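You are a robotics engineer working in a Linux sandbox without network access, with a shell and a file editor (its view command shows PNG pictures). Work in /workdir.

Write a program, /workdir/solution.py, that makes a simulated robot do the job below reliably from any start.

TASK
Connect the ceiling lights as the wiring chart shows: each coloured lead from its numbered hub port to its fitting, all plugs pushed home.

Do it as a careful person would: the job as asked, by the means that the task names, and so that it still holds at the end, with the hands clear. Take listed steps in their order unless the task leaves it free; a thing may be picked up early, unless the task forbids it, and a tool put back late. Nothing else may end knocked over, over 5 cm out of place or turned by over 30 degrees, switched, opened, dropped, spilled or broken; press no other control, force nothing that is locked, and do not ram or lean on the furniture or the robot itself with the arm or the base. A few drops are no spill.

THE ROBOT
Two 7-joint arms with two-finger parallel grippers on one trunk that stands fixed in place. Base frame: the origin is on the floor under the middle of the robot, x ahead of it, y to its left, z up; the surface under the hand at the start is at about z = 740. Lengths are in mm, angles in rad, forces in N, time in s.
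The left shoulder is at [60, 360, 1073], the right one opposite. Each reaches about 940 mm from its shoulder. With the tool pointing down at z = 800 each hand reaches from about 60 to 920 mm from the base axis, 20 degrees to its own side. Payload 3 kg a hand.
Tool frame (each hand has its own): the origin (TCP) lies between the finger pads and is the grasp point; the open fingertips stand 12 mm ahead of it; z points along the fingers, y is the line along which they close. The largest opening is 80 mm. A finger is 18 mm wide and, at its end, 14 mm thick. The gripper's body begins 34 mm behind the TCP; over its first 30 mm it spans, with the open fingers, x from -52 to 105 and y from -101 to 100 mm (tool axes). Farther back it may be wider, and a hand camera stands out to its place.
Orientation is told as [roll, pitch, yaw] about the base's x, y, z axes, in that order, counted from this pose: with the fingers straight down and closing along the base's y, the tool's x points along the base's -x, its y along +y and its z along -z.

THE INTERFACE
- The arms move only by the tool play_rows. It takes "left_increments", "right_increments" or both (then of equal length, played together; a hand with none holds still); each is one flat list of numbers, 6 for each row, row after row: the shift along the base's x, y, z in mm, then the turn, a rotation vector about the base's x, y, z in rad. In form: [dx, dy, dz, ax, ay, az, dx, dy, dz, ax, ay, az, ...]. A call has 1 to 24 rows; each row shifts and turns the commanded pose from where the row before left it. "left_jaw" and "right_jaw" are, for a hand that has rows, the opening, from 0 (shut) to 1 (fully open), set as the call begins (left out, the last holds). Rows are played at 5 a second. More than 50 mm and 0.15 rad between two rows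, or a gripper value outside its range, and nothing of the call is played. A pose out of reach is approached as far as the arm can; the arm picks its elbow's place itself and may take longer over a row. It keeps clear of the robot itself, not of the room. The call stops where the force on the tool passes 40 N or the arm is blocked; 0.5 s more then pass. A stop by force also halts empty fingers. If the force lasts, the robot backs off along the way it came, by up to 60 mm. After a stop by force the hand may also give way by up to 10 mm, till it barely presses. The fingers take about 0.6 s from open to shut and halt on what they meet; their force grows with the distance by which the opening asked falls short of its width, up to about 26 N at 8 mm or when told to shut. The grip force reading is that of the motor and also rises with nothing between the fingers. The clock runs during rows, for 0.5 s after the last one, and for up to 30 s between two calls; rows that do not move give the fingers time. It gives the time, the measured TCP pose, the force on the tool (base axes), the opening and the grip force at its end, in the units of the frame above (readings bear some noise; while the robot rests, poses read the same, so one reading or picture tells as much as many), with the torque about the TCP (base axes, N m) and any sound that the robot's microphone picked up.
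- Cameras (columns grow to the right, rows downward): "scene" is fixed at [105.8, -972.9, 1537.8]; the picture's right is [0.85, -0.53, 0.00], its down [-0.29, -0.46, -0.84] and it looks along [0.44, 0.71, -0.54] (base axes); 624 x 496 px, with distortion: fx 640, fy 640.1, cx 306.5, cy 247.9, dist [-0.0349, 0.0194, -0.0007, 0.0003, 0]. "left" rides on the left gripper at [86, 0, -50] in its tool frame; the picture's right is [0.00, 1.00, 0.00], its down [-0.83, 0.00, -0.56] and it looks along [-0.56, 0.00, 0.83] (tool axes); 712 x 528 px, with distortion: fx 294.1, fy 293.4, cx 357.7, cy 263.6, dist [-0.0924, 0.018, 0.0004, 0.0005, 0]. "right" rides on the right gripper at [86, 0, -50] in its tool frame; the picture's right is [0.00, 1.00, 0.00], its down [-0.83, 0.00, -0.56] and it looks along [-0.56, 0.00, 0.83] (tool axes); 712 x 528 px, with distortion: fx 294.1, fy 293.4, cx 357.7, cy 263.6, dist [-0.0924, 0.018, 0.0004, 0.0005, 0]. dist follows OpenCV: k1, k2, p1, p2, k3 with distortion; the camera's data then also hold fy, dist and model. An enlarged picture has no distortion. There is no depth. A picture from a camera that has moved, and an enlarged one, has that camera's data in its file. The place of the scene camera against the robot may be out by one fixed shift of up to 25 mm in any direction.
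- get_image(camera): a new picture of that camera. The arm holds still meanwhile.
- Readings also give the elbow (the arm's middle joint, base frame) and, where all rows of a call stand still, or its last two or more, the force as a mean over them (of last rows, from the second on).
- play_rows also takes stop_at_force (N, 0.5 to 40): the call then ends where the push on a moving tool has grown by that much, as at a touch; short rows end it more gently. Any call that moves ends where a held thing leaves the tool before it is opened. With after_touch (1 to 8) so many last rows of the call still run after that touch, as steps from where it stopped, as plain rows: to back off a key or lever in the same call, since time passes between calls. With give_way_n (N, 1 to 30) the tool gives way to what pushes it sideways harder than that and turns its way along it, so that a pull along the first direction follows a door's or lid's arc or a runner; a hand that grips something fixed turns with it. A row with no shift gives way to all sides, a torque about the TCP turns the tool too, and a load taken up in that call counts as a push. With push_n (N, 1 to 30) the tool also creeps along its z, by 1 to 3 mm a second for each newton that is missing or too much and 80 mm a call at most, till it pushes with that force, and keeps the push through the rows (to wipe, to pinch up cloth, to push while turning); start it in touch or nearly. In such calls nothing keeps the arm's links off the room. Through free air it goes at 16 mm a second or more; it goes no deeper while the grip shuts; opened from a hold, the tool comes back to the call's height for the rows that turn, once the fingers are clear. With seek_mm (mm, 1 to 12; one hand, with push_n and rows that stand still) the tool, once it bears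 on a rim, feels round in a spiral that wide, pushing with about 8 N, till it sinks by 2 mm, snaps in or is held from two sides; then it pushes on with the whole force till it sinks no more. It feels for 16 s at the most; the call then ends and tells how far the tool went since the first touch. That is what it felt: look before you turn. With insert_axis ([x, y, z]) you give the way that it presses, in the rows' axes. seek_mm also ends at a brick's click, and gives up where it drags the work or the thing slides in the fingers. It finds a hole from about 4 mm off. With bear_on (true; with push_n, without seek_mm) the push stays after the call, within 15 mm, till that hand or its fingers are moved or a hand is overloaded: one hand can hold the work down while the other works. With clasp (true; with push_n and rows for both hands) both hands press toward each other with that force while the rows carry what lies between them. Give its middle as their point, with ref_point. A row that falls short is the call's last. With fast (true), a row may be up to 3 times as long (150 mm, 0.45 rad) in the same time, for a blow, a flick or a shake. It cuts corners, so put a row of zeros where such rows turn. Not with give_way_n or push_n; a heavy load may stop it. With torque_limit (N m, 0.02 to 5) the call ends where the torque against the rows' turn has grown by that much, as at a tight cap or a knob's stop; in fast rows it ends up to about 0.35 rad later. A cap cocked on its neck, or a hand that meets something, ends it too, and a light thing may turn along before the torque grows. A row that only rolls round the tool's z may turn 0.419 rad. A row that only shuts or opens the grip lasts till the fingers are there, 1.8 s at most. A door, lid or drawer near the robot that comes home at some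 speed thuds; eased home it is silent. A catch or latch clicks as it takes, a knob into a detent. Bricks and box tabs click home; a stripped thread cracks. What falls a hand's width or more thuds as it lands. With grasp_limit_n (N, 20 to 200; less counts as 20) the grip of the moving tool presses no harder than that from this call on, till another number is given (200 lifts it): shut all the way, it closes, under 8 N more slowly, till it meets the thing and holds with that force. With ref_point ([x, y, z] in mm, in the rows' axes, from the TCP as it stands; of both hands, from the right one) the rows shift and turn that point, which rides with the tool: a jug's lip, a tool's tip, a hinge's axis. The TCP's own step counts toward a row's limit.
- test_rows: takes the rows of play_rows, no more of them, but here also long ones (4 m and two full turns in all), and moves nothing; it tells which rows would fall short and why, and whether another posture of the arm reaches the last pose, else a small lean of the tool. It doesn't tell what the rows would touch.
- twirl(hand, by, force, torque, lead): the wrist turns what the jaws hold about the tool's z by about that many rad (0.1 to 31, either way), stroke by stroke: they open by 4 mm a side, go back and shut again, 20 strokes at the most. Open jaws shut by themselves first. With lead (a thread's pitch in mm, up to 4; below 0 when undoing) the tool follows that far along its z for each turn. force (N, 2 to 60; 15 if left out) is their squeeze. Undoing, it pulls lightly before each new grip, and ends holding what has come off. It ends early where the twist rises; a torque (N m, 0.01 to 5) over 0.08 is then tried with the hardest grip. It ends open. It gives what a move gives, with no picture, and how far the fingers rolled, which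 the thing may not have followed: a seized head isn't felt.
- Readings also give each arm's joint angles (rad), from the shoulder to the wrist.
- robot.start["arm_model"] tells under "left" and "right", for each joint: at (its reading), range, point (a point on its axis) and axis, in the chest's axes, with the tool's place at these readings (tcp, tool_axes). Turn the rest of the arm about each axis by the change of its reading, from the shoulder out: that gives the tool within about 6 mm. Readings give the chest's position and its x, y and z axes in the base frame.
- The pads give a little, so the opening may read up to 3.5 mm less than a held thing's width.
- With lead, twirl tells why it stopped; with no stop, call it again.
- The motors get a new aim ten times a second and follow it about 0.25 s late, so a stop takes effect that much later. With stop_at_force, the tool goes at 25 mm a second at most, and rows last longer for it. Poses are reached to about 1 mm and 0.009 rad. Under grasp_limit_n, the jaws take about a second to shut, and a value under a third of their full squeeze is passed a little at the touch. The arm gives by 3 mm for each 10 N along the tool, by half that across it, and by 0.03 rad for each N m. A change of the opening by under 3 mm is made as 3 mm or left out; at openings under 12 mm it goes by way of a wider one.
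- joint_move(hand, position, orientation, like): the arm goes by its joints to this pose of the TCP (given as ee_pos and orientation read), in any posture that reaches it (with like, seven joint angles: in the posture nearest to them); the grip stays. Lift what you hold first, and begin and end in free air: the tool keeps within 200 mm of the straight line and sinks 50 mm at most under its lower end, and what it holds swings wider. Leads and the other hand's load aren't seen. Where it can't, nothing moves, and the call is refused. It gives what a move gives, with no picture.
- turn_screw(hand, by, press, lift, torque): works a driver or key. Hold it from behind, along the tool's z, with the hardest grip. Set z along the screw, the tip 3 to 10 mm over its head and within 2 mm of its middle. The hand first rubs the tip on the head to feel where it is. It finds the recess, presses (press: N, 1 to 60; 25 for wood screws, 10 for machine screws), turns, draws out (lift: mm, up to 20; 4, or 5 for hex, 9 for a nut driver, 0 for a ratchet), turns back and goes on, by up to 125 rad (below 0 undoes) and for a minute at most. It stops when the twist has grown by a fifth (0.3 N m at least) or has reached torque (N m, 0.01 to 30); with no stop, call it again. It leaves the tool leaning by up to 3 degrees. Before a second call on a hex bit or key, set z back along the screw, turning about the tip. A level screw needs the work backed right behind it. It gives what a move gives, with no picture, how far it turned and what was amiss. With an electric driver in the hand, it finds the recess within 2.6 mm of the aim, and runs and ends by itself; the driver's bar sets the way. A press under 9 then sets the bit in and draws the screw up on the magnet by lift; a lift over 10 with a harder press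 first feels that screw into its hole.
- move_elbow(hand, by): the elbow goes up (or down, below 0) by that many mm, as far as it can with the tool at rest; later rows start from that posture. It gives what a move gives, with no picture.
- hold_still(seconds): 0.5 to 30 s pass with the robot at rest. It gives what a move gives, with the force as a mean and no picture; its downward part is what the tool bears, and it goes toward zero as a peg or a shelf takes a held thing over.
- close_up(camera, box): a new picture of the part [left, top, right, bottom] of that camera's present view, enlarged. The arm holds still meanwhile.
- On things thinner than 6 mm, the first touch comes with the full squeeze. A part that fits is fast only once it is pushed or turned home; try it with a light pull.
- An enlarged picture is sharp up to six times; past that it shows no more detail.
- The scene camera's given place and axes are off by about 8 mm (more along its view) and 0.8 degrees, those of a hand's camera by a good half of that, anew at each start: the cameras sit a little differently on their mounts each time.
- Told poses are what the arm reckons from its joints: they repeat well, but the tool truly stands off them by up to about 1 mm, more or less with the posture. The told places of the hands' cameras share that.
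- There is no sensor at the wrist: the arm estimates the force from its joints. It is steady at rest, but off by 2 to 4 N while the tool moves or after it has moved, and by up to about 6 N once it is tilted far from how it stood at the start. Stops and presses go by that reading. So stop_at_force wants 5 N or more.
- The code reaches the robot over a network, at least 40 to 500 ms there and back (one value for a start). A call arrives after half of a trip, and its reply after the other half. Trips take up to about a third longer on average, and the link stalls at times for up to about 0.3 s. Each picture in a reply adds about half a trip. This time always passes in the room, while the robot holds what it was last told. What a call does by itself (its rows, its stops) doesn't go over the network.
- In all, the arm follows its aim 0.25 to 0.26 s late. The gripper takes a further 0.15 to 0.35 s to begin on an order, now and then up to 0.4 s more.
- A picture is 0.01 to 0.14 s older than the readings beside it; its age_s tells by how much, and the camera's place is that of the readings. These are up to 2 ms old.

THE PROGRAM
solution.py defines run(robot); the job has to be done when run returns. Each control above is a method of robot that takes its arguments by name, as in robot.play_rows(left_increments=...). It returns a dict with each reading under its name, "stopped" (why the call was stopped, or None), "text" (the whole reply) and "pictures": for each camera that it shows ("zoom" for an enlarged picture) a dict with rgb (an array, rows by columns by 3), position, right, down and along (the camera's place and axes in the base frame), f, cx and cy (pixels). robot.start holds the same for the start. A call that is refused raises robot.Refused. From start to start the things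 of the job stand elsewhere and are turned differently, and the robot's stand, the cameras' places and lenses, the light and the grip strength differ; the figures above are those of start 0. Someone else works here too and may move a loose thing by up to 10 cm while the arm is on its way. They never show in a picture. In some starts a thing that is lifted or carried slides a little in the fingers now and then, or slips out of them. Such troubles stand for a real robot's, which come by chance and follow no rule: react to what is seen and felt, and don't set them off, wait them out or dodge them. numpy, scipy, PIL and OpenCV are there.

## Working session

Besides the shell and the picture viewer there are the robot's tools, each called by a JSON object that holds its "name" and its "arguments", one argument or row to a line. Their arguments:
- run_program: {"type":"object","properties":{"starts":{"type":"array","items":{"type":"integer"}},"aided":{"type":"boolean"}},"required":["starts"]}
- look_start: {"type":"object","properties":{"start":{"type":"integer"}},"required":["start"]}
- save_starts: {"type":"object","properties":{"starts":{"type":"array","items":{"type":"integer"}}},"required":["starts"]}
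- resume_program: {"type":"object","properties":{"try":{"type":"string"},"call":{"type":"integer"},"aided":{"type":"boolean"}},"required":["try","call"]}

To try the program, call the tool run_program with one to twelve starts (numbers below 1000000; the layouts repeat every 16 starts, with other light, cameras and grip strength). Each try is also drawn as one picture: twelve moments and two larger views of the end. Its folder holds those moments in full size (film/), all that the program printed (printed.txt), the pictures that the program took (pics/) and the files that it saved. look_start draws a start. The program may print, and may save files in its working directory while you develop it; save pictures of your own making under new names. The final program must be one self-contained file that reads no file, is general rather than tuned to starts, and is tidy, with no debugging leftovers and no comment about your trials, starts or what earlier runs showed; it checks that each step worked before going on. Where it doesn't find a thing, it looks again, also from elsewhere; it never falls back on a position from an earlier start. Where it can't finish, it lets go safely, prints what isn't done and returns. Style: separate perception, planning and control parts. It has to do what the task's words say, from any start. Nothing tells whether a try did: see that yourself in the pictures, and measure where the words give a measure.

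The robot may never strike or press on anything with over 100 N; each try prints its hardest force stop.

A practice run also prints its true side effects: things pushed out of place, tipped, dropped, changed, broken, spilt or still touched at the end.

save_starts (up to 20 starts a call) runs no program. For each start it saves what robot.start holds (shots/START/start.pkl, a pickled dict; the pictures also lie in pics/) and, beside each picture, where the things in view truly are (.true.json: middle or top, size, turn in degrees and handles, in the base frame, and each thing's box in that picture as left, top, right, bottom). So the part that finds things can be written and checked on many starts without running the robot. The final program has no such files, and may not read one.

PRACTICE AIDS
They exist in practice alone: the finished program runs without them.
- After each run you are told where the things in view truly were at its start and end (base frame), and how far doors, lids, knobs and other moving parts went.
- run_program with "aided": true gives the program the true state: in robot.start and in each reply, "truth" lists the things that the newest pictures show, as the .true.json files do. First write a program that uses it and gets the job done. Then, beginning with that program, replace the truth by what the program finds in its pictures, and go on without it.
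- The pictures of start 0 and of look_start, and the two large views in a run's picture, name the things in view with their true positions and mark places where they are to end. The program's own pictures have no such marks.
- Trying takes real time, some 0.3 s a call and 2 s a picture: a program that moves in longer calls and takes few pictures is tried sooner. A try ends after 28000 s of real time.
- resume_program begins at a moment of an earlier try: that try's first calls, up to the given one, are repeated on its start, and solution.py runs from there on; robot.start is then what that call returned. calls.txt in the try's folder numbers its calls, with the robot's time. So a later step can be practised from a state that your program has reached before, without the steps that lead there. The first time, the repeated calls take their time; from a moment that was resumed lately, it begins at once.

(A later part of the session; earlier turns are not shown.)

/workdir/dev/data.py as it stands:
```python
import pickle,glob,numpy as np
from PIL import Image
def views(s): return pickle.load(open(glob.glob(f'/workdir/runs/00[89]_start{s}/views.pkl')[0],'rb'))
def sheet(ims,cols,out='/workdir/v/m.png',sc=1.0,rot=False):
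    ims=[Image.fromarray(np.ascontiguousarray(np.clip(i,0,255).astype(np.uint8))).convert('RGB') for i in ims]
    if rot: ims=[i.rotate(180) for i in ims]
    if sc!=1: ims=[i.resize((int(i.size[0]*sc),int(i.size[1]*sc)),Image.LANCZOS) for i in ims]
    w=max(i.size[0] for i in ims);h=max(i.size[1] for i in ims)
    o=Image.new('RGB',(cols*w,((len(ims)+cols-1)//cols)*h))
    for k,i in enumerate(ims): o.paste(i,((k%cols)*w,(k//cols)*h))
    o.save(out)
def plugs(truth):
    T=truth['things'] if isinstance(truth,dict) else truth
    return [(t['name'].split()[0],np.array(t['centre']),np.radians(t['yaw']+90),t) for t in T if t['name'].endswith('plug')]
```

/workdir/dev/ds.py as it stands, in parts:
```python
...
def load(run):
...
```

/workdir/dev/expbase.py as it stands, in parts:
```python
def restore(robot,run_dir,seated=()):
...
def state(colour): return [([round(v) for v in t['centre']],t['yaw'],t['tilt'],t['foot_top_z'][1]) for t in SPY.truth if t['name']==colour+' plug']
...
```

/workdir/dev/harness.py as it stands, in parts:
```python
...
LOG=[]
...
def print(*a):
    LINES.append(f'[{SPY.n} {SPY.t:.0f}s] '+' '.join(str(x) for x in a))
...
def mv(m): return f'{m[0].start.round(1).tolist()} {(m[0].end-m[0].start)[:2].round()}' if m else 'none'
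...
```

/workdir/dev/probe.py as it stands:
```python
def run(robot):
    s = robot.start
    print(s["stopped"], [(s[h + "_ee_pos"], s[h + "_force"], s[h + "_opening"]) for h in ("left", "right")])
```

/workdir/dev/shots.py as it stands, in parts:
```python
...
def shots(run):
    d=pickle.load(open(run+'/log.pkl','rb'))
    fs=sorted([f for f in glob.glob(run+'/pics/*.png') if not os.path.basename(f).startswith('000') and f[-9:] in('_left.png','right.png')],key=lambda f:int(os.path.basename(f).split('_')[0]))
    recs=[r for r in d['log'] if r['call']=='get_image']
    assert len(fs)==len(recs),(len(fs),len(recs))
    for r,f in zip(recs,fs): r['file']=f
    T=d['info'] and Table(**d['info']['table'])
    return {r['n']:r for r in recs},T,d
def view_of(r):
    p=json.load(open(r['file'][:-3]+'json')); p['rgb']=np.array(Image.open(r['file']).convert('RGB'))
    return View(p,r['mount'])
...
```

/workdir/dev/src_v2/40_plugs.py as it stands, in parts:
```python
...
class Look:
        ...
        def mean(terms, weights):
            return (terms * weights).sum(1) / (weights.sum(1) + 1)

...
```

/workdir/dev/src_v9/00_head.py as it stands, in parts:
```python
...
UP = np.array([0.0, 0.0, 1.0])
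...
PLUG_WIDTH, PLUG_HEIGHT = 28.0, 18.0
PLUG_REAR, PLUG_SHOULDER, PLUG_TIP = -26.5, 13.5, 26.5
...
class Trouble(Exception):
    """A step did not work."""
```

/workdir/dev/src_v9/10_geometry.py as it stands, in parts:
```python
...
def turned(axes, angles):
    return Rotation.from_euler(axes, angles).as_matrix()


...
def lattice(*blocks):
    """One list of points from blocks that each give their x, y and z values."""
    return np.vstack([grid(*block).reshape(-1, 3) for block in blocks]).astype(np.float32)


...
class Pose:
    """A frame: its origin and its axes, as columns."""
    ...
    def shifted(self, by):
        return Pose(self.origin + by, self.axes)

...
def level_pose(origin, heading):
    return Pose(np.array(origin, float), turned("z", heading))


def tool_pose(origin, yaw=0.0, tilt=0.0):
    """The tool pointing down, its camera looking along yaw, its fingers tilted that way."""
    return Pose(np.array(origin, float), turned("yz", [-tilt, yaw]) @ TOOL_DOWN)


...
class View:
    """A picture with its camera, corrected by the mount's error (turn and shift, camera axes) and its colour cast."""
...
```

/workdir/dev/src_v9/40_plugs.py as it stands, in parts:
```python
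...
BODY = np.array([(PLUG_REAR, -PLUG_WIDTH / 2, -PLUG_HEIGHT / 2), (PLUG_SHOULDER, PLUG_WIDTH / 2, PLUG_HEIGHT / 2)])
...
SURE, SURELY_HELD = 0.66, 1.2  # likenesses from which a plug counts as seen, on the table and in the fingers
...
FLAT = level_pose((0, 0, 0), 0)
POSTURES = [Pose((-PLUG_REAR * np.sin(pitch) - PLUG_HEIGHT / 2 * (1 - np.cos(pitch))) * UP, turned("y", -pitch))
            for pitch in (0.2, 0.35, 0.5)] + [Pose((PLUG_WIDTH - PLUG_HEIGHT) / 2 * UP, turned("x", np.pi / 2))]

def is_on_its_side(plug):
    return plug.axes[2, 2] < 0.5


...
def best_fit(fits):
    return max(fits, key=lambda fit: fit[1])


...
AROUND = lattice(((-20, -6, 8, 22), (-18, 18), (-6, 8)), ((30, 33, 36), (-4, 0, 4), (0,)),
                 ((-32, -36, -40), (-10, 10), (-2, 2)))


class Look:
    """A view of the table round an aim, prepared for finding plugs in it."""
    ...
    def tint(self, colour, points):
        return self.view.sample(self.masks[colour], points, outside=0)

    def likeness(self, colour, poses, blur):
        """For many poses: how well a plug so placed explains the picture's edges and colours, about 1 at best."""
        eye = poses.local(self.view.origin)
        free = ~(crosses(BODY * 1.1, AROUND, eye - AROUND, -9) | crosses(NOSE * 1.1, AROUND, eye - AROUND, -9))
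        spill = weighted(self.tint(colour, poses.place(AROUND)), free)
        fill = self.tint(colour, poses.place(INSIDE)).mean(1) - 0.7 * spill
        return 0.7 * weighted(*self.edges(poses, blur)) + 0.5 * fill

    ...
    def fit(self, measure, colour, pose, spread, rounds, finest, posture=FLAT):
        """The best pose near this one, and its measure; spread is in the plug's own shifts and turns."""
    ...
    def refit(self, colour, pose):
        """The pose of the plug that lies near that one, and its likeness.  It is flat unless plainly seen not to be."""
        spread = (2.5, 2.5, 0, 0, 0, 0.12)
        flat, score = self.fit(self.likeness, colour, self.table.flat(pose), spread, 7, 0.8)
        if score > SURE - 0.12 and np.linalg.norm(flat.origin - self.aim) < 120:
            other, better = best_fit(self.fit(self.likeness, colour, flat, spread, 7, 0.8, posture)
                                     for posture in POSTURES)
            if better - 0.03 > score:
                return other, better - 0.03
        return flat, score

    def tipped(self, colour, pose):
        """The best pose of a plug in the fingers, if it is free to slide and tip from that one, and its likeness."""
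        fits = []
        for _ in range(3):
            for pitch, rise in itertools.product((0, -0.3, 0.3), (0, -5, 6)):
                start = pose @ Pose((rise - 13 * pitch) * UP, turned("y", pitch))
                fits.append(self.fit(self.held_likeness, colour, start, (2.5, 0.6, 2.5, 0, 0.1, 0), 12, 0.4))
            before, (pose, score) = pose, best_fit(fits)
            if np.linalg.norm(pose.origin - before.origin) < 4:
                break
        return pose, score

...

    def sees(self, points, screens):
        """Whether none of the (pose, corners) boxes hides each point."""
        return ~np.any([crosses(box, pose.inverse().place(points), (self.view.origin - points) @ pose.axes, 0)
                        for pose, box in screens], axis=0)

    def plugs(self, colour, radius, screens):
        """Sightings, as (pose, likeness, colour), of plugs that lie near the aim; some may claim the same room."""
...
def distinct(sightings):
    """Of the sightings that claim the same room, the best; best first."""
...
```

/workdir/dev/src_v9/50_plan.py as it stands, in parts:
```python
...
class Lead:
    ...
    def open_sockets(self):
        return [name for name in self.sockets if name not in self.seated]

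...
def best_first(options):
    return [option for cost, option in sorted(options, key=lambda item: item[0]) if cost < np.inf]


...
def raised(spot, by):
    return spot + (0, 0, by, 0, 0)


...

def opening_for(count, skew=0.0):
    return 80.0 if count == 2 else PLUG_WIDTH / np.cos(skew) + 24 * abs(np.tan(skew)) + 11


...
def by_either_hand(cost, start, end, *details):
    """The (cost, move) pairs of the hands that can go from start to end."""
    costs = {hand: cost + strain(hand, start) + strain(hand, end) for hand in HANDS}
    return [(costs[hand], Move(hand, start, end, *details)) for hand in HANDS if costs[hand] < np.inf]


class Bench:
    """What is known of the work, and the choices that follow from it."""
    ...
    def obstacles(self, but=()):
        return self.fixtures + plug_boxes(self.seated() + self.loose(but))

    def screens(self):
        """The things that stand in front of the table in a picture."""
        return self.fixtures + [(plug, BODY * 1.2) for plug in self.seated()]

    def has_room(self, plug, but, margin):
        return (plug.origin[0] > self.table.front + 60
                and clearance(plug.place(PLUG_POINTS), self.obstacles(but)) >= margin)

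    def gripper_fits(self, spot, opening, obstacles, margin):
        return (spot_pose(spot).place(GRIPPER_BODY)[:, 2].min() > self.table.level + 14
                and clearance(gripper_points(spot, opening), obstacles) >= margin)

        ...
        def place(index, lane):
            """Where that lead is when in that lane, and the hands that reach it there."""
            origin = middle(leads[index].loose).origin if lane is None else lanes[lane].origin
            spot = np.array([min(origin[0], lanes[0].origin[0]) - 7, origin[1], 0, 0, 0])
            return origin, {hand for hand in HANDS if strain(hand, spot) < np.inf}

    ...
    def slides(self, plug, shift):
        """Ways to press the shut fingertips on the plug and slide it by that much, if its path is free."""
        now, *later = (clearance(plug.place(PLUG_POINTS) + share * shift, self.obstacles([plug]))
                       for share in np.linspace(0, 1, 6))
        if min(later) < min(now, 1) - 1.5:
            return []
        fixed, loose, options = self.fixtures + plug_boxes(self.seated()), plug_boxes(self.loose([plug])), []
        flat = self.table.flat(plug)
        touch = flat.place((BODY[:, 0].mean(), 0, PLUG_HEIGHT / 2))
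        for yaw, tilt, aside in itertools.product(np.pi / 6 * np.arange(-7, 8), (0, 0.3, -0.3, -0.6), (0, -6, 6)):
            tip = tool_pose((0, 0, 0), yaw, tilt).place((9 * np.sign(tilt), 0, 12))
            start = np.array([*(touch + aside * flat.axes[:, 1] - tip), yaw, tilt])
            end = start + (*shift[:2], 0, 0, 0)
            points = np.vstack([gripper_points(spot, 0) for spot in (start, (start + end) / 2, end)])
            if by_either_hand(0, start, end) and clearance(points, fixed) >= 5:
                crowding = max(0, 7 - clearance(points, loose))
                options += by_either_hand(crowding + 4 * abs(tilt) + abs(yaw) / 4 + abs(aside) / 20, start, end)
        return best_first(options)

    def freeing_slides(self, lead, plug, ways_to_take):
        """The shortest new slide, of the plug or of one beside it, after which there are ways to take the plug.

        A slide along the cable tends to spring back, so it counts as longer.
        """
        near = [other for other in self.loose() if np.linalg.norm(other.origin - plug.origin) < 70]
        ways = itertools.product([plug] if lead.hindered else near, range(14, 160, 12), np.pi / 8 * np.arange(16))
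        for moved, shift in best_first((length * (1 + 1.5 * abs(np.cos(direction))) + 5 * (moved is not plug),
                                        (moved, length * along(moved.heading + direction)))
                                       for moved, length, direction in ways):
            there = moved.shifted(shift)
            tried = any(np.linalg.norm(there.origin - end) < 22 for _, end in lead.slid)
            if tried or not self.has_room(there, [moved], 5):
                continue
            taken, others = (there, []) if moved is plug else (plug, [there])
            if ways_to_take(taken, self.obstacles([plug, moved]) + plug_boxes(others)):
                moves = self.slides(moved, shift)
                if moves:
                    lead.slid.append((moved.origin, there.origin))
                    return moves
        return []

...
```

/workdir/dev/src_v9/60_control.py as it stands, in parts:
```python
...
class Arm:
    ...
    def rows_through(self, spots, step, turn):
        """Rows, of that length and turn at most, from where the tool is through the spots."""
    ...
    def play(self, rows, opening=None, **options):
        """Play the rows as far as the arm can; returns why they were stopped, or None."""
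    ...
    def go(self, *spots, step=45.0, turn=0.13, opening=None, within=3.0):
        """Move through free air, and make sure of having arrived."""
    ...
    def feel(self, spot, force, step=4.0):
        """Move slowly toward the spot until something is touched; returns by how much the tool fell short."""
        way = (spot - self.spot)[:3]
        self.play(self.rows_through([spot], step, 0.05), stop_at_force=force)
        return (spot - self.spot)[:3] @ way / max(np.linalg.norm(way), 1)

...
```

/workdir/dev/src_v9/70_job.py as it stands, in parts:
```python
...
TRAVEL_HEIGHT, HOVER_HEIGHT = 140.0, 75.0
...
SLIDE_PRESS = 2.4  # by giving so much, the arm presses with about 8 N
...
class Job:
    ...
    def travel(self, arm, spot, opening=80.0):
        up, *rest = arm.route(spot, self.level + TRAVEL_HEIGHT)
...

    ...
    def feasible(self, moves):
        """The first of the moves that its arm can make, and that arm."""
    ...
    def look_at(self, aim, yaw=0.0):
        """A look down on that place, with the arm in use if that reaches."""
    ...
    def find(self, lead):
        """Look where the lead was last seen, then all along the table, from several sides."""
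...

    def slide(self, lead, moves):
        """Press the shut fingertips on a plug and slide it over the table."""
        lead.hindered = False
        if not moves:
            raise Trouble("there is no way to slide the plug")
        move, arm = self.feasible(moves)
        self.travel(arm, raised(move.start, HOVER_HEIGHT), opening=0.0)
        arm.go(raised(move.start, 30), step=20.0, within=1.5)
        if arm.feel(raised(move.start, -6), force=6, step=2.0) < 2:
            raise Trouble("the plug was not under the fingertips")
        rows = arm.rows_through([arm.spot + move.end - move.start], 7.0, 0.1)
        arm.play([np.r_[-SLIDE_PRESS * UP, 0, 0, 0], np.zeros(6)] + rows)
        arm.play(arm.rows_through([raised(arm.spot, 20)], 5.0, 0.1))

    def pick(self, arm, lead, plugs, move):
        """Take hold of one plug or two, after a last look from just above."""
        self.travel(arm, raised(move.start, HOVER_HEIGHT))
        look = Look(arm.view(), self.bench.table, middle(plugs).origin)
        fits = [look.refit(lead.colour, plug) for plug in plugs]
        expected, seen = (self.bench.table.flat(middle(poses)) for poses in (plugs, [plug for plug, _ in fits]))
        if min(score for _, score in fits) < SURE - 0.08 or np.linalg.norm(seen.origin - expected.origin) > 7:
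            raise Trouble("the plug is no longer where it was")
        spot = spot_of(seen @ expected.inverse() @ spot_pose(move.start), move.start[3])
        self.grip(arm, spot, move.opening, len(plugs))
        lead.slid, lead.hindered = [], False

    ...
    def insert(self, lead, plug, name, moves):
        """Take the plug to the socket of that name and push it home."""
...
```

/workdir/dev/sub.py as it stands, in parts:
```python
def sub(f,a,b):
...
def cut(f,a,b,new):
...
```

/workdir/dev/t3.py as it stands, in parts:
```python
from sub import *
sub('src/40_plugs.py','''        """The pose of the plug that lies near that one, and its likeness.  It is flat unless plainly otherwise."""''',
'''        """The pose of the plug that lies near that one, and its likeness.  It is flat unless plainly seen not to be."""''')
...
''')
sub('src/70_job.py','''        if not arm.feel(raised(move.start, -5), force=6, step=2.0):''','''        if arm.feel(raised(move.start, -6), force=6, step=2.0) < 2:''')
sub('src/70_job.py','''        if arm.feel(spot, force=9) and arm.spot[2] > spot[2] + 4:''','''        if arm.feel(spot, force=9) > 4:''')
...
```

{"name": "resume_program", "arguments": {
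  "try": "054_start7009",
  "call": 189
}}

```text
start 7009: the program ran to its end; ended at 525 s after 0 calls; force stops 0; side effects: pl red lead a is still touched; picture: runs/059_start7009/film.png
truly, at the start (base frame, mm): white lead middle [677.0, -289.0, 744.0]; white plug middle [694.0, -136.0, 749.0], turned 31.0 degrees; white plug middle [645.0, -166.0, 749.0], turned 32.0 degrees; red lead middle [843.0, -299.0, 785.0]; red plug middle [716.0, -315.0, 749.0], turned 109.0 degrees; red plug middle [735.0, -369.0, 749.0], turned 109.0 degrees; blue lead middle [842.0, 385.0, 744.0]; blue plug middle [716.0, 363.0, 749.0], turned 89.0 degrees; blue plug middle [715.0, 305.0, 749.0], turned 89.0 degrees; black lead middle [705.0, 142.0, 744.0]; black plug middle [678.0, -10.0, 749.0], turned -179.0 degrees; black plug middle [736.0, -9.0, 749.0], turned -179.0 degrees
truly, at the end (base frame, mm): white lead middle [538.0, 261.0, 742.0]; white plug middle [658.0, 177.0, 749.0], turned -85.0 degrees; white plug middle [655.0, 208.0, 749.0], turned -95.0 degrees; red lead middle [837.0, -310.0, 779.0]; red plug middle [717.0, -352.0, 749.0], turned 110.0 degrees; red plug middle [728.0, -381.0, 749.0], turned 109.0 degrees; blue lead middle [525.0, -411.0, 743.0]; blue plug middle [645.0, -372.0, 750.0], turned -89.0 degrees; blue plug middle [656.0, -344.0, 749.0], turned -91.0 degrees; black lead middle [502.0, -193.0, 735.0]; black plug middle [653.0, -206.0, 749.0], turned -89.0 degrees; black plug middle [651.0, -178.0, 749.0], turned -91.0 degrees; wiring chart middle [1008.0, -119.0, 873.0], turned -78.0 degrees
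time: 524.7
left_ee_pos: [450.0, 520.6, 1049.7]
left_orientation: [0.002, 0.002, 0.003]
left_force: [-0.3, 1.4, -0.7]
left_wrist_torque: [-0.12, -0.05, 0.05]
left_opening: 80.0
left_gripper_force: 0.1
left_joint angles: [0.543, -0.555, -0.869, 2.482, -0.473, 1.091, -0.009]
left_elbow: [-11.1, 476.9, 1370.0]
right_ee_pos: [729.5, -343.9, 772.3]
right_orientation: [0.0, -0.302, 0.007]
right_force: [0.8, 8.0, 8.5]
right_wrist_torque: [-0.72, 0.08, -0.31]
right_opening: 0.0
right_gripper_force: 28.2
right_joint angles: [0.012, 0.75, 0.007, 1.918, -0.049, 0.173, 0.058]
right_elbow: [335.8, -355.9, 1248.0]
right joints allow a turn about the tool's z of: [2.793, -4.363]
chest position: [-0.1, -0.2, 1073.2]
chest axes: [[1.0, 0.0, 0.0001], [0.0, 1.0, -0.0001], [-0.0001, 0.0001, 1.0]]
```

```bash
cd /workdir; cp dev/solution_final_v9.py solution.py
```

```text
(no output)
```

```bash
cd /workdir; cp dev/probe.py solution.py
```

```text
(no output)
```

{"name": "resume_program", "arguments": {
  "try": "054_start7009",
  "call": 283
}}

```text
start 7009: the program ran to its end; ended at 773 s after 0 calls; force stops 0; side effects: pl black lead b is still touched; picture: runs/060_start7009/film.png
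truly, at the start (base frame, mm): white lead middle [677.0, -289.0, 744.0]; white plug middle [694.0, -136.0, 749.0], turned 31.0 degrees; white plug middle [645.0, -166.0, 749.0], turned 32.0 degrees; red lead middle [843.0, -299.0, 785.0]; red plug middle [716.0, -315.0, 749.0], turned 109.0 degrees; red plug middle [735.0, -369.0, 749.0], turned 109.0 degrees; blue lead middle [842.0, 385.0, 744.0]; blue plug middle [716.0, 363.0, 749.0], turned 89.0 degrees; blue plug middle [715.0, 305.0, 749.0], turned 89.0 degrees; black lead middle [705.0, 142.0, 744.0]; black plug middle [678.0, -10.0, 749.0], turned -179.0 degrees; black plug middle [736.0, -9.0, 749.0], turned -179.0 degrees
truly, at the end (base frame, mm): white lead middle [626.0, 175.0, 756.0]; white plug middle [761.0, 78.0, 770.0], turned -90.0 degrees; white plug middle [761.0, 182.0, 771.0], turned -90.0 degrees; red lead middle [520.0, 349.0, 767.0]; red plug middle [649.0, 343.0, 755.0], turned -83.0 degrees; red plug middle [657.0, 372.0, 749.0], turned -92.0 degrees; blue plug middle [645.0, -372.0, 750.0], turned -89.0 degrees; blue plug middle [656.0, -344.0, 749.0], turned -91.0 degrees; black lead middle [502.0, -193.0, 735.0]; black plug middle [653.0, -206.0, 749.0], turned -89.0 degrees; black plug middle [652.0, -178.0, 749.0], turned -91.0 degrees; wiring chart middle [1008.0, -119.0, 873.0], turned -78.0 degrees
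stopped in row 18 (right hand): the force on the tool changed by as much as was asked; the commanded pose now lies on the row's line, as far along as the tool got [([449.5, 518.9, 1048.6], [0.4, 0.2, -1.6], 79.6), ([646.5, -171.7, 770.3], [0.5, 0.8, 4.3], 0.0)]
```

```bash
cd /workdir; cp dev/solution_final_v9.py solution.py
```

```text
(no output)
```

```bash
cd /workdir; cp dev/probe.py solution.py
```

```text
(no output)
```

{"name": "resume_program", "arguments": {
  "try": "054_start7009",
  "call": 321
}}

```text
start 7009: the program ran to its end; ended at 860 s after 0 calls; force stops 0; side effects: pl black lead a is still touched; picture: runs/061_start7009/film.png
truly, at the start (base frame, mm): white lead middle [677.0, -289.0, 744.0]; white plug middle [694.0, -136.0, 749.0], turned 31.0 degrees; white plug middle [645.0, -166.0, 749.0], turned 32.0 degrees; red lead middle [843.0, -299.0, 785.0]; red plug middle [716.0, -315.0, 749.0], turned 109.0 degrees; red plug middle [735.0, -369.0, 749.0], turned 109.0 degrees; blue lead middle [842.0, 385.0, 744.0]; blue plug middle [716.0, 363.0, 749.0], turned 89.0 degrees; blue plug middle [715.0, 305.0, 749.0], turned 89.0 degrees; black lead middle [705.0, 142.0, 744.0]; black plug middle [678.0, -10.0, 749.0], turned -179.0 degrees; black plug middle [736.0, -9.0, 749.0], turned -179.0 degrees
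truly, at the end (base frame, mm): white lead middle [626.0, 175.0, 756.0]; white plug middle [761.0, 78.0, 770.0], turned -90.0 degrees; white plug middle [761.0, 182.0, 771.0], turned -90.0 degrees; red lead middle [520.0, 349.0, 767.0]; red plug middle [649.0, 343.0, 755.0], turned -83.0 degrees; red plug middle [657.0, 372.0, 749.0], turned -92.0 degrees; blue lead middle [525.0, -411.0, 743.0]; blue plug middle [645.0, -372.0, 750.0], turned -89.0 degrees; blue plug middle [656.0, -344.0, 749.0], turned -91.0 degrees; black lead middle [612.0, -127.0, 755.0]; black plug middle [761.0, -182.0, 770.0], turned -90.0 degrees; black plug middle [761.0, -78.0, 770.0], turned -90.0 degrees; wiring chart middle [1008.0, -119.0, 873.0], turned -78.0 degrees
stopped in row 10 (right hand): it sank and bears again, or is held from two sides; the commanded pose is now the measured one [([449.4, 518.8, 1048.7], [1.0, 0.3, -1.5], 79.6), ([745.6, -182.1, 780.7], [-1.7, 2.9, 3.3], 27.2)]
```

```bash
cd /workdir; cp dev/solution_final_v9.py solution.py; sed -n '284,345p' runs/054_start7009/calls.txt | awk '{printf "%s:%s:%s ", $1,$2,substr($4,1,4)}'
```

```text
284:774.8:play 285:776.6:play 286:778.1:play 287:779.7:play 288:780.2:get_ 289:785.0:test 290:790.0:play 291:792.4:play 292:792.8:get_ 293:794.9:play 294:797.9:play 295:799.4:play 296:801.2:play 297:803.8:play 298:804.3:get_ 299:807.2:play 300:809.8:play 301:812.8:play 302:815.9:play 303:817.9:play 304:819.1:play 305:820.5:play 306:825.5:play 307:827.7:play 308:828.3:get_ 309:832.9:test 310:837.8:play 311:839.4:play 312:839.9:get_ 313:841.9:play 314:844.9:play 315:846.5:play 316:848.0:play 317:851.0:play 318:851.5:get_ 319:854.3:play 320:856.4:play 321:860.0:play 322:862.2:play 323:864.2:play 324:865.5:play 325:870.7:play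 326:873.0:play 327:875.5:play 328:876.0:get_ 329:880.2:test 330:882.2:play 331:883.8:play 332:888.2:play 333:890.5:play 334:892.2:play 335:893.9:play 336:895.6:play 337:896.1:get_ 338:899.7:test 339:904.7:play 340:906.6:play 341:907.0:get_ 342:909.1:play 343:912.0:play 344:913.5:play 345:915.9:play 
```

```bash
cd /workdir; cp dev/probe.py solution.py
```

```text
(no output)
```

{"name": "resume_program", "arguments": {
  "try": "054_start7009",
  "call": 333
}}

```text
start 7009: the program ran to its end; ended at 891 s after 0 calls; force stops 1, the hardest at 40 N; side effects: pl red lead a is still touched; pl red lead is still touched; picture: runs/062_start7009/film.png
truly, at the start (base frame, mm): white lead middle [677.0, -289.0, 744.0]; white plug middle [694.0, -136.0, 749.0], turned 31.0 degrees; white plug middle [645.0, -166.0, 749.0], turned 32.0 degrees; red lead middle [843.0, -299.0, 785.0]; red plug middle [716.0, -315.0, 749.0], turned 109.0 degrees; red plug middle [735.0, -369.0, 749.0], turned 109.0 degrees; blue lead middle [842.0, 385.0, 744.0]; blue plug middle [716.0, 363.0, 749.0], turned 89.0 degrees; blue plug middle [715.0, 305.0, 749.0], turned 89.0 degrees; black lead middle [705.0, 142.0, 744.0]; black plug middle [678.0, -10.0, 749.0], turned -179.0 degrees; black plug middle [736.0, -9.0, 749.0], turned -179.0 degrees
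truly, at the end (base frame, mm): white lead middle [626.0, 175.0, 756.0]; white plug middle [761.0, 78.0, 770.0], turned -90.0 degrees; white plug middle [761.0, 182.0, 771.0], turned -90.0 degrees; red lead middle [521.0, 336.0, 770.0]; red plug middle [647.0, 316.0, 749.0], turned -80.0 degrees; red plug middle [658.0, 373.0, 749.0], turned -92.0 degrees; blue lead middle [525.0, -411.0, 743.0]; blue plug middle [645.0, -372.0, 750.0], turned -89.0 degrees; blue plug middle [656.0, -344.0, 749.0], turned -91.0 degrees; black lead middle [612.0, -127.0, 755.0]; black plug middle [761.0, -182.0, 770.0], turned -90.0 degrees; black plug middle [761.0, -78.0, 770.0], turned -90.0 degrees
None [([646.1, 310.4, 770.2], [0.3, 1.7, 4.1], 0.0), ([451.0, -521.0, 1050.9], [0.0, 1.4, 1.3], 80.0)]
```

```bash
cd /workdir; cp dev/solution_final_v9.py solution.py
```

```text
(no output)
```

```bash
cd /workdir; cp dev/probe.py solution.py
```

```text
(no output)
```

{"name": "resume_program", "arguments": {
  "try": "054_start7009",
  "call": 332
}}

```text
start 7009: the program ran to its end; ended at 889 s after 0 calls; force stops 1, the hardest at 40 N; side effects: pl red lead a is still touched; pl red lead is still touched; picture: runs/063_start7009/film.png
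truly, at the start (base frame, mm): white lead middle [677.0, -289.0, 744.0]; white plug middle [694.0, -136.0, 749.0], turned 31.0 degrees; white plug middle [645.0, -166.0, 749.0], turned 32.0 degrees; red lead middle [843.0, -299.0, 785.0]; red plug middle [716.0, -315.0, 749.0], turned 109.0 degrees; red plug middle [735.0, -369.0, 749.0], turned 109.0 degrees; blue lead middle [842.0, 385.0, 744.0]; blue plug middle [716.0, 363.0, 749.0], turned 89.0 degrees; blue plug middle [715.0, 305.0, 749.0], turned 89.0 degrees; black lead middle [705.0, 142.0, 744.0]; black plug middle [678.0, -10.0, 749.0], turned -179.0 degrees; black plug middle [736.0, -9.0, 749.0], turned -179.0 degrees
truly, at the end (base frame, mm): white lead middle [626.0, 175.0, 756.0]; white plug middle [761.0, 78.0, 770.0], turned -90.0 degrees; white plug middle [761.0, 182.0, 771.0], turned -90.0 degrees; red lead middle [519.0, 348.0, 770.0]; red plug middle [645.0, 341.0, 749.0], turned -80.0 degrees; red plug middle [657.0, 373.0, 749.0], turned -91.0 degrees; blue lead middle [525.0, -411.0, 743.0]; blue plug middle [645.0, -372.0, 750.0], turned -89.0 degrees; blue plug middle [656.0, -344.0, 749.0], turned -91.0 degrees; black lead middle [612.0, -127.0, 755.0]; black plug middle [761.0, -182.0, 770.0], turned -90.0 degrees; black plug middle [761.0, -78.0, 770.0], turned -90.0 degrees
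stopped in row 17 (left hand): the force on the tool passed its limit at 40 N (the readings are from after the stop); the commanded pose is now the measured one [([643.6, 335.6, 770.4], [-1.0, -0.4, 0.2], 0.0), ([451.1, -521.0, 1050.8], [0.2, 1.4, 1.0], 80.0)]
```

```bash
cd /workdir; cp dev/solution_final_v9.py solution.py; cat dev/exp.sh; cat dev/expbase.py; cat dev/sub.py
```

```text
#!/bin/bash
cd /workdir/dev; cat src/*.py harness.py expbase.py $1 > ../solution.py

def restore(robot,run_dir,seated=()):
    global SPY
    SPY=Spy(robot); d=pickle.load(open('/workdir/runs/'+run_dir+'/log.pkl','rb')); I=d['info']
    job=Job(SPY)
    for r in d['log']:
        if r['call']=='get_image' and r['n']>40: job.arms[r['hand']].mount=r['mount']; job.arms[r['hand']].cast=r['cast']
    T=Table(**I['table']); job.level=T.level
    S={k.replace('port ','').replace('the ',''):level_pose(*v) for k,v in I['sockets'].items()}
    job.bench=Bench(T,S,Pose(*I['board']),dict(white=('1','white downlight'),red=('2','exit sign'),blue=('3','presence sensor'),black=('4','black downlight')))
    L={l.colour:l for l in job.bench.leads}
    for l in L.values(): l.seated={k for k in l.sockets if k in seated}
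    return job,L
def state(colour): return [([round(v) for v in t['centre']],t['yaw'],t['tilt'],t['foot_top_z'][1]) for t in SPY.truth if t['name']==colour+' plug']
def run(robot):
    try: experiment(robot)
    except Exception: print(traceback.format_exc())
    b=SPY.job.bench
    info=dict(table=vars(b.table),sockets={k:(p.origin,p.heading) for l in b.leads for k,p in l.sockets.items()},board=(b.fixtures[0][0].origin,b.fixtures[0][0].axes))
    pickle.dump(dict(log=LOG,info=info),open('log.pkl','wb')); open('lines.txt','w').write('\n'.join(LINES)+'\n')
    _print('\n'.join(l for l in LINES if '!!' not in l and 'inhand' not in l))
def sub(f,a,b):
    f='/workdir/dev/'+f; s=open(f).read(); assert s.count(a)==1,(f,s.count(a),a); open(f,'w').write(s.replace(a,b))
def cut(f,a,b,new):
    f='/workdir/dev/'+f; s=open(f).read(); i=s.index(a); j=s.index(b,i) if b else len(s); open(f,'w').write(s[:i]+new+s[j:])
```

```bash
cd /workdir/dev; cat > /tmp/e.py <<'E'
from sub import *
sub('src/40_plugs.py','''                 ((-32, -36, -40), (-10, 10), (-2, 2)))
''','''                 ((-32, -36, -40), (-10, 10), (-2, 2)))
BEHIND_LEFT = lattice((range(-80, -40, 3), range(8, 32, 3), (-3,)))
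''')
sub('src/40_plugs.py','''    def sees(self, points, screens):''','''    def bend(self, colour, plug):
        """The side of the plug to which its cable turns: 1 for its left, -1 for its right."""
        flat = self.table.flat(plug)
        return max((1, -1), key=lambda side: self.tint(colour, flat.place(BEHIND_LEFT * (1, side, 1))[None]).sum())

    def sees(self, points, screens):''')
sub('src/50_plan.py','''def opening_for(count, skew=0.0):''','''def touching(point, yaw, tilt):
    """The spot at which the lowest part of the shut fingertips is at that point."""
    return np.array([*(point - tool_pose((0, 0, 0), yaw, tilt).place((9 * np.sign(tilt), 0, 12))), yaw, tilt])


def opening_for(count, skew=0.0):''')
sub('src/50_plan.py','''            tip = tool_pose((0, 0, 0), yaw, tilt).place((9 * np.sign(tilt), 0, 12))
            start = np.array([*(touch + aside * flat.axes[:, 1] - tip), yaw, tilt])
''','''            start = touching(touch + aside * flat.axes[:, 1], yaw, tilt)
''')
sub('src/50_plan.py','''    def freeing_slides(self, lead, plug, ways_to_take):''','''    def tippings(self, plug, side):
        """Ways to press an edge of the shut fingertips on a plug that lies on its side, and tip it to that side."""
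        flat = self.table.flat(plug)
        way = side * flat.axes[:, 1]
        if not self.has_room(flat.shifted((PLUG_WIDTH + PLUG_HEIGHT) / 2 * way), [plug], 0):
            return []
        touch = flat.place((BODY[:, 0].mean(), 2 * side, PLUG_WIDTH - PLUG_HEIGHT / 2))
        options = []
        for half_turns, lean in itertools.product(range(-2, 3), (0.25, 0.5)):
            start = touching(touch, plug.heading + side * np.pi / 2 + half_turns * np.pi, lean * (-1) ** half_turns)
            end = start + (*(30 * way - 11 * UP), 0, 0)
            if all(self.gripper_fits(spot, 0, self.obstacles([plug]), 3) for spot in (start, end)):
                options += by_either_hand(lean + abs(start[3]) / 4, start, end)
        return best_first(options)

    def freeing_slides(self, lead, plug, ways_to_take):''')
cut('src/70_job.py','''    def slide(self, lead, moves):''','''    def pick(self''','''    def press_on(self, arm, spot):
        """Bring the shut fingertips down on a plug."""
        self.travel(arm, raised(spot, HOVER_HEIGHT), opening=0.0)
        arm.go(raised(spot, 30), step=20.0, within=1.5)
        if arm.feel(raised(spot, -6), force=6, step=2.0) < 2:
            raise Trouble("the plug was not under the fingertips")

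    def slide(self, lead, moves):
        """Press on a plug and slide it over the table."""
        lead.hindered = False
        if not moves:
            raise Trouble("there is no way to slide the plug")
        move, arm = self.feasible(moves)
        self.press_on(arm, move.start)
        rows = arm.rows_through([arm.spot + move.end - move.start], 7.0, 0.1)
        arm.play([np.r_[-SLIDE_PRESS * UP, 0, 0, 0], np.zeros(6)] + rows)
        arm.play(arm.rows_through([raised(arm.spot, 20)], 5.0, 0.1))

    def tip_over(self, moves):
        """Press on a plug and follow the arc on which it tips over its edge."""
        move, arm = self.feasible(moves)
        self.press_on(arm, move.start)
        way = move.end - move.start
        arc = [raised(arm.spot + share * way * (1, 1, share ** 2, 1, 1), -1) for share in np.linspace(0, 1, 11)]
        arm.play(arm.rows_through(arc, 7.0, 0.1), stop_at_force=20)
        arm.play(arm.rows_through([raised(arm.spot, 30)], 5.0, 0.1))

''')
E
PYTHONPATH=. python /tmp/e.py
cat > e3.py <<'E'
def st(job,lead):
    job.find(lead)
    print('seen',[(p.origin.round().tolist(),round(np.degrees(p.heading)),round(float(p.pitch),2),bool(is_on_its_side(p))) for p in lead.loose],'true',state('red'))
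def experiment(robot):
    job,L=restore(robot,'055_start7009',('port 1','the white downlight','port 4','the black downlight'))
    job.active='left'; lead=L['red']; lead.loose=[level_pose((658,347,749),0),level_pose((659,415,749),0)]
    st(job,lead)
    for k in range(2):
        side=[p for p in lead.loose if is_on_its_side(p)]
        if not side: break
        plug=side[0]; b=job.look_at(plug.origin).bend('red',plug); moves=job.bench.tippings(plug,-b); print('bend',b,mv(moves))
        job.tip_over(moves)
        for r in LOG[-3:]: print(r['n'],r.get('ee_pos'),r.get('force'),(r['stopped'] or '')[:70])
        st(job,lead)
E
./exp.sh e3.py
```

```text
(no output)
```

{"name": "resume_program", "arguments": {
  "try": "055_start7009",
  "call": 358,
  "aided": true
}}

```text
start 7009: the program ran to its end; ended at 985 s after 6 calls; force stops 0; side effects: none; picture: runs/064_start7009/film.png
truly, at the start (base frame, mm): white lead middle [677.0, -289.0, 744.0]; white plug middle [694.0, -136.0, 749.0], turned 31.0 degrees; white plug middle [645.0, -166.0, 749.0], turned 32.0 degrees; red lead middle [843.0, -299.0, 785.0]; red plug middle [716.0, -315.0, 749.0], turned 109.0 degrees; red plug middle [735.0, -369.0, 749.0], turned 109.0 degrees; blue lead middle [842.0, 385.0, 744.0]; blue plug middle [716.0, 363.0, 749.0], turned 89.0 degrees; blue plug middle [715.0, 305.0, 749.0], turned 89.0 degrees; black lead middle [705.0, 142.0, 744.0]; black plug middle [678.0, -10.0, 749.0], turned -179.0 degrees; black plug middle [736.0, -9.0, 749.0], turned -179.0 degrees
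truly, at the end (base frame, mm): white lead middle [626.0, 175.0, 755.0]; white plug middle [761.0, 78.0, 770.0], turned -90.0 degrees; white plug middle [761.0, 182.0, 770.0], turned -90.0 degrees; red lead middle [544.0, 310.0, 745.0]; red plug middle [658.0, 347.0, 754.0], turned -24.0 degrees; red plug middle [659.0, 415.0, 757.0], turned -60.0 degrees; blue lead middle [527.0, -412.0, 744.0]; blue plug middle [649.0, -372.0, 750.0], turned -89.0 degrees; blue plug middle [655.0, -344.0, 749.0], turned -91.0 degrees; black lead middle [612.0, -127.0, 755.0]; black plug middle [761.0, -182.0, 771.0], turned -90.0 degrees; black plug middle [761.0, -78.0, 770.0], turned -90.0 degrees
[6 984s] seen [([661.0, 414.0, 749.0], 26, 0.0, False), ([660.0, 343.0, 749.0], 10, 0.0, False)] true [([658, 347, 754], -24.0, 90, 768.0), ([659, 415, 757], -60.0, 95, 774.0)]
```

```bash
cd /workdir/dev; cat lib.py | head -20; cat > /tmp/ev.py <<'E'
import sys; sys.path.insert(0,'/workdir/dev')
from shots import *
for run,ns in (('064_start7009',None),('055_start7009',range(359,472))):
    S,T,d=shots('/workdir/runs/'+run)
    for n,r in S.items():
        if ns and n not in ns: continue
        v=view_of(r); v=View({**json.load(open(r['file'][:-3]+'json')),'rgb':v.rgb},r['mount'],r['cast'])
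        for t in r['truth']:
            if t['name']!='red plug': continue
            c=np.array(t['centre'],float)
            if np.linalg.norm((c-r['pose'][0])[:2])>110: continue
            look=Look(v,T,c); sp=(2.5,2.5,0,0,0,.12)
            res=[]
            for post in (FLAT,POSTURES[0],POSTURES[-1]):
                fits=[look.fit(look.likeness,'red',T.flat(level_pose(c,h)),sp,7,.8,post) for h in np.arange(-1.2,1.3,.4)]
                p,s=best_fit(fits); res.append(f'{s:.2f} {np.degrees(p.heading):4.0f}')
            print(run[:3],n,t['centre'],t['foot_top_z'],int(r['pose'][0][2]),'|',' | '.join(res))
E
python /tmp/ev.py
```

```text
import glob,sys,time,pickle
sys.path.insert(0,'/workdir/dev')
from data import *
DEBUG=[]
for _f in sorted(glob.glob('/workdir/dev/src/*.py')):
    exec(compile(open(_f).read(),_f,'exec'))
def calibrated(s):
    C=pickle.load(open('/workdir/dev/C.pkl','rb'))[s]
    V=views(s)
    for v in V: v['view']=View(v['pic'],C[v['hand']])
    return V,C['table']
064 2 [658.0, 347.0, 754.0] [740.0, 768.0] 895 | 0.61    1 | 0.57   16 | 0.68    7
064 2 [659.0, 415.0, 757.0] [740.0, 774.0] 895 | 0.73   27 | 0.79   28 | 0.64   39
064 4 [658.0, 347.0, 754.0] [740.0, 768.0] 895 | 0.59   12 | 0.58   11 | 0.64   11
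064 4 [659.0, 415.0, 757.0] [740.0, 774.0] 895 | 0.77   25 | 0.78   26 | 0.59   46
064 6 [658.0, 347.0, 754.0] [740.0, 768.0] 895 | 0.74   10 | 0.72   16 | 0.77    8
064 6 [659.0, 415.0, 757.0] [740.0, 774.0] 895 | 0.80   26 | 0.81   28 | 0.60   17
055 359 [658.0, 347.0, 754.0] [740.0, 768.0] 895 | 0.71    8 | 0.70   14 | 0.75    7
055 359 [659.0, 415.0, 757.0] [740.0, 774.0] 895 | 0.78   25 | 0.81   28 | 0.61   19
055 368 [655.0, 360.0, 754.0] [740.0, 768.0] 895 | 0.72   10 | 0.70   14 | 0.75    8
055 368 [657.0, 417.0, 751.0] [740.0, 762.0] 895 | 0.86   25 | 0.83   29 | 0.63   30
055 377 [663.0, 331.0, 754.0] [740.0, 768.0] 895 | 0.74   -1 | 0.73    8 | 0.79   -2
055 377 [657.0, 417.0, 751.0] [740.0, 763.0] 895 | 0.85   26 | 0.82   30 | 0.65   27
055 386 [664.0, 302.0, 754.0] [740.0, 768.0] 895 | 0.72   -8 | 0.72   -0 | 0.79  -11
055 386 [658.0, 416.0, 752.0] [740.0, 764.0] 895 | 0.82   27 | 0.80   28 | 0.61   18
055 395 [661.0, 272.0, 754.0] [740.0, 769.0] 895 | 0.72  -23 | 0.69  -15 | 0.78  -22
055 395 [658.0, 415.0, 753.0] [740.0, 766.0] 895 | 0.80   24 | 0.80   26 | 0.62   21
055 404 [658.0, 414.0, 754.0] [740.0, 768.0] 895 | 0.79   24 | 0.79   26 | 0.65   23
055 413 [663.0, 385.0, 755.0] [740.0, 770.0] 895 | 0.58    3 | 0.59    3 | 0.63    3
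055 415 [642.0, 226.0, 756.0] [740.0, 773.0] 895 | 0.71  -40 | 0.68  -42 | 0.70  -44
055 415 [663.0, 385.0, 755.0] [740.0, 770.0] 895 | 0.62    9 | 0.58   11 | 0.72    9
055 424 [642.0, 225.0, 756.0] [740.0, 772.0] 896 | 0.73  -49 | 0.67  -46 | 0.76  -43
055 424 [652.0, 418.0, 760.0] [740.0, 780.0] 896 | 0.73   14 | 0.76   13 | 0.60   23
055 427 [642.0, 225.0, 756.0] [740.0, 772.0] 838 | 0.74  -48 | 0.72  -46 | 0.73  -41
055 430 [642.0, 225.0, 756.0] [740.0, 772.0] 894 | 0.67  -41 | 0.67  -43 | 0.73  -45
055 430 [652.0, 418.0, 760.0] [740.0, 780.0] 894 | 0.75   17 | 0.76   11 | 0.65   29
055 439 [626.0, 250.0, 760.0] [740.0, 781.0] 895 | 0.62  -42 | 0.61  -43 | 0.64  -39
055 439 [651.0, 404.0, 755.0] [740.0, 771.0] 895 | 0.66   12 | 0.60    9 | 0.73    9
055 441 [626.0, 250.0, 760.0] [740.0, 781.0] 895 | 0.60  -37 | 0.62  -38 | 0.65  -36
055 441 [651.0, 404.0, 755.0] [740.0, 771.0] 895 | 0.73    4 | 0.73   -3 | 0.80    8
055 443 [626.0, 250.0, 760.0] [740.0, 781.0] 895 | 0.76  -50 | 0.72  -48 | 0.71  -53
055 443 [651.0, 404.0, 755.0] [740.0, 771.0] 895 | 0.54    9 | 0.56    9 | 0.66    8
055 447 [626.0, 250.0, 760.0] [740.0, 781.0] 834 | 0.61  -45 | 0.62  -43 | 0.78  -41
055 451 [626.0, 250.0, 760.0] [740.0, 781.0] 894 | 0.59  -37 | 0.62  -39 | 0.61  -40
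055 451 [651.0, 404.0, 755.0] [740.0, 771.0] 894 | 0.73    9 | 0.71   -2 | 0.83    8
055 453 [626.0, 250.0, 760.0] [740.0, 781.0] 894 | 0.77  -50 | 0.72  -48 | 0.70  -53
055 453 [651.0, 404.0, 755.0] [740.0, 771.0] 894 | 0.53    3 | 0.54    9 | 0.66    8
055 456 [626.0, 250.0, 760.0] [740.0, 781.0] 839 | 0.71  -48 | 0.74  -43 | 0.68  -39
055 463 [627.0, 258.0, 759.0] [740.0, 778.0] 895 | 0.66  -69 | 0.64  -69 | 0.70  -63
055 463 [648.0, 393.0, 754.0] [740.0, 769.0] 895 | 0.59  -10 | 0.59  -11 | 0.67  -13
055 465 [627.0, 258.0, 759.0] [740.0, 778.0] 894 | 0.67  -60 | 0.68  -72 | 0.65  -61
055 465 [648.0, 393.0, 754.0] [740.0, 769.0] 894 | 0.65  -13 | 0.63  -21 | 0.77  -15
055 467 [627.0, 258.0, 759.0] [740.0, 778.0] 895 | 0.65  -60 | 0.67  -70 | 0.65  -62
055 467 [648.0, 393.0, 754.0] [740.0, 769.0] 895 | 0.77  -18 | 0.76  -26 | 0.82  -15
055 469 [648.0, 393.0, 754.0] [740.0, 769.0] 894 | 0.60  -24 | 0.58  -18 | 0.66  -19
055 471 [627.0, 258.0, 759.0] [740.0, 778.0] 894 | 0.69  -61 | 0.68  -68 | 0.74  -63
```

```bash
cd /workdir/dev; cat ds.py; nproc; cat > /tmp/ev2.py <<'E'
import sys; sys.path.insert(0,'/workdir/dev')
from shots import *
from multiprocessing import Pool
cv2.setNumThreads(1)
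def one(run):
    out=[]
    S,T,d=shots(run)
    for n,r in list(S.items())[::3]:
        if n<36 or not r['truth'] or r['pose'][0][2]<825: continue
        v=view_of(r); v=View({**json.load(open(r['file'][:-3]+'json')),'rgb':v.rgb},r['mount'],r['cast']); look=None
        for t in r['truth']:
            if not t['name'].endswith('plug') or t['centre'][2]>750.5: continue
            c=np.array(t['centre'],float)
            if np.linalg.norm((c-r['pose'][0])[:2])>120: continue
            try: look=look or Look(v,T,c)
            except Trouble: break
            sp=(2.5,2.5,0,0,0,.12); col=t['name'].split()[0]
            flat,s=look.fit(look.likeness,col,T.flat(level_pose(c,np.radians(t['yaw']+90))),sp,7,.8)
            _,s2=look.fit(look.likeness,col,flat,sp,7,.8,POSTURES[-1])
            out.append((col,s,s2,run[-13:],n,r['pose'][0][2]))
    return out
if __name__=='__main__':
    runs=[r for r in sorted(glob.glob('/workdir/runs/04[1-5]*')+glob.glob('/workdir/runs/052*')) if os.path.exists(r+'/log.pkl')]
    with Pool(4) as p: R=sum(p.map(one,runs),[])
    for col in ('white','black','red','blue'):
        D=np.array([r[2]-r[1] for r in R if r[0]==col and r[1]>.54]); print(col,len(D),np.percentile(D,[50,90,99,100]))
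    print(sorted([(round(r[2]-r[1],2),round(r[1],2),r[0],r[3],r[4]) for r in R if r[1]>.54])[-8:])
E
OMP_NUM_THREADS=1 timeout 550 python /tmp/ev2.py
```

```text
"""dataset of aided pictures"""
from shots import *
import functools
@functools.lru_cache(None)
def load(run):
    S,T,d=shots('/workdir/runs/'+run)
    if not d['info']: return []
    log=d['log']; out=[]
    for i,r in enumerate(log):
        if r['call']!='get_image' or r['n']<=36 or r.get('truth') is None: continue
        nxt=log[i+1] if i+1<len(log) else {}
        kind={'take_in':'look','inhand':'held'}.get(nxt.get('call'),'hover')
        out.append(dict(run=run,n=r['n'],kind=kind,rec=r,next=nxt,table=T,info=d['info']))
    return out
def tpose(t):
    return Pose(np.array(t['centre'],float),turned('yz',[-np.radians(t['tilt']-90),np.radians(t['yaw']+90)]))
def truths(e): return [(t['name'].split()[0],tpose(t),t) for t in e['rec']['truth'] if t['name'].endswith('plug')]
def is_seated(p): return abs(p.origin[2]-770.5)<3 and p.origin[0]>750
RUNS=[os.path.basename(p) for p in sorted(glob.glob('/workdir/runs/01[2389]_start*')) if os.path.exists(p+'/log.pkl')]
if __name__=='__main__':
    from collections import Counter
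    for r in RUNS:
        try: print(r,Counter(e['kind'] for e in load(r)))
        except Exception as ex: print(r,repr(ex))
2
white 220 [-0.23 -0.15 -0.12 -0.1 ]
black 238 [-0.2  -0.13 -0.04 -0.02]
red 239 [-0.21 -0.15 -0.07 -0.06]
blue 243 [-0.22 -0.16 -0.09 -0.07]
[(np.float64(-0.07), np.float64(0.89), 'blue', '/043_start100', 150), (np.float64(-0.06), np.float64(0.63), 'black', '/043_start327', 132), (np.float64(-0.06), np.float64(0.85), 'red', '/043_start100', 122), (np.float64(-0.06), np.float64(0.85), 'red', '/043_start356', 123), (np.float64(-0.06), np.float64(0.86), 'red', '/041_start212', 122), (np.float64(-0.03), np.float64(0.57), 'black', '/041_start215', 132), (np.float64(-0.03), np.float64(0.73), 'black', '/052_start639', 88), (np.float64(-0.02), np.float64(0.71), 'black', '/042_start223', 88)]
```

```bash
cd /workdir/dev; cat > /tmp/e.py <<'E'
from sub import *
cut('src/40_plugs.py','''POSTURES = [Pose(''','''def is_on_its_side''','''NOSE_UP = [Pose((-PLUG_REAR * np.sin(pitch) - PLUG_HEIGHT / 2 * (1 - np.cos(pitch))) * UP, turned("y", -pitch))
           for pitch in (0.2, 0.35, 0.5)]
ON_ITS_SIDE = Pose((PLUG_WIDTH - PLUG_HEIGHT) / 2 * UP, turned("x", np.pi / 2))


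''')
cut('src/40_plugs.py','''        """The pose of the plug that lies near that one''','''    def tipped(''','''        """The pose of the plug that lies near that one, and its likeness.  A raised nose has to be plainly seen."""
        spread = (2.5, 2.5, 0, 0, 0, 0.12)
        flat, score = self.fit(self.likeness, colour, self.table.flat(pose), spread, 7, 0.8)
        if score < SURE - 0.12 or np.linalg.norm(flat.origin - self.aim) > 120:
            return flat, score
        rolled, *lifted = (self.fit(self.likeness, colour, flat, spread, 7, 0.8, posture)
                           for posture in (ON_ITS_SIDE, *NOSE_UP))
        return best_fit([(flat, score), rolled] + [(other, better - 0.03) for other, better in lifted])

''')
E
PYTHONPATH=. python /tmp/e.py; cat > /tmp/ev3.py <<'E'
import sys; sys.path.insert(0,'/workdir/dev')
from shots import *
from multiprocessing import Pool
cv2.setNumThreads(1)
def one(run):
    out=[]; cnt=0
    S,T,d=shots(run); I=d['info']
    SK={k.replace('port ','').replace('the ',''):level_pose(*v) for k,v in I['sockets'].items()}
    B=Bench(T,SK,Pose(*I['board']),dict(white=('1','white downlight'),red=('2','exit sign'),blue=('3','presence sensor'),black=('4','black downlight')))
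    for q in [q for q in d['log'] if q['call']=='take_in' and q['n']>36 and q['n'] in S][1::4]:
        r=S[q['n']]
        for l in B.leads: l.seated=q['seated'][l.colour]
        v=view_of(r); v=View({**json.load(open(r['file'][:-3]+'json')),'rgb':v.rgb},r['mount'],r['cast']); look=Look(v,T,q['aim']); cnt+=1
        for p,s,c in distinct([x for l in B.leads if l.open_sockets() for x in look.plugs(l.colour,190,B.screens())]):
            if is_on_its_side(p): out.append((run[-13:],q['n'],c,round(float(s),2),p.origin.round().tolist()))
    return cnt,out
if __name__=='__main__':
    runs=[r for r in sorted(glob.glob('/workdir/runs/04[1-5]*')+glob.glob('/workdir/runs/052*')) if os.path.exists(r+'/log.pkl')]
    with Pool(2) as p: R=p.map(one,runs)
    print(sum(r[0] for r in R),[x for r in R for x in r[1]])
E
OMP_NUM_THREADS=1 timeout 560 python /tmp/ev3.py; ./exp.sh e3.py
```

```text
224 []
```

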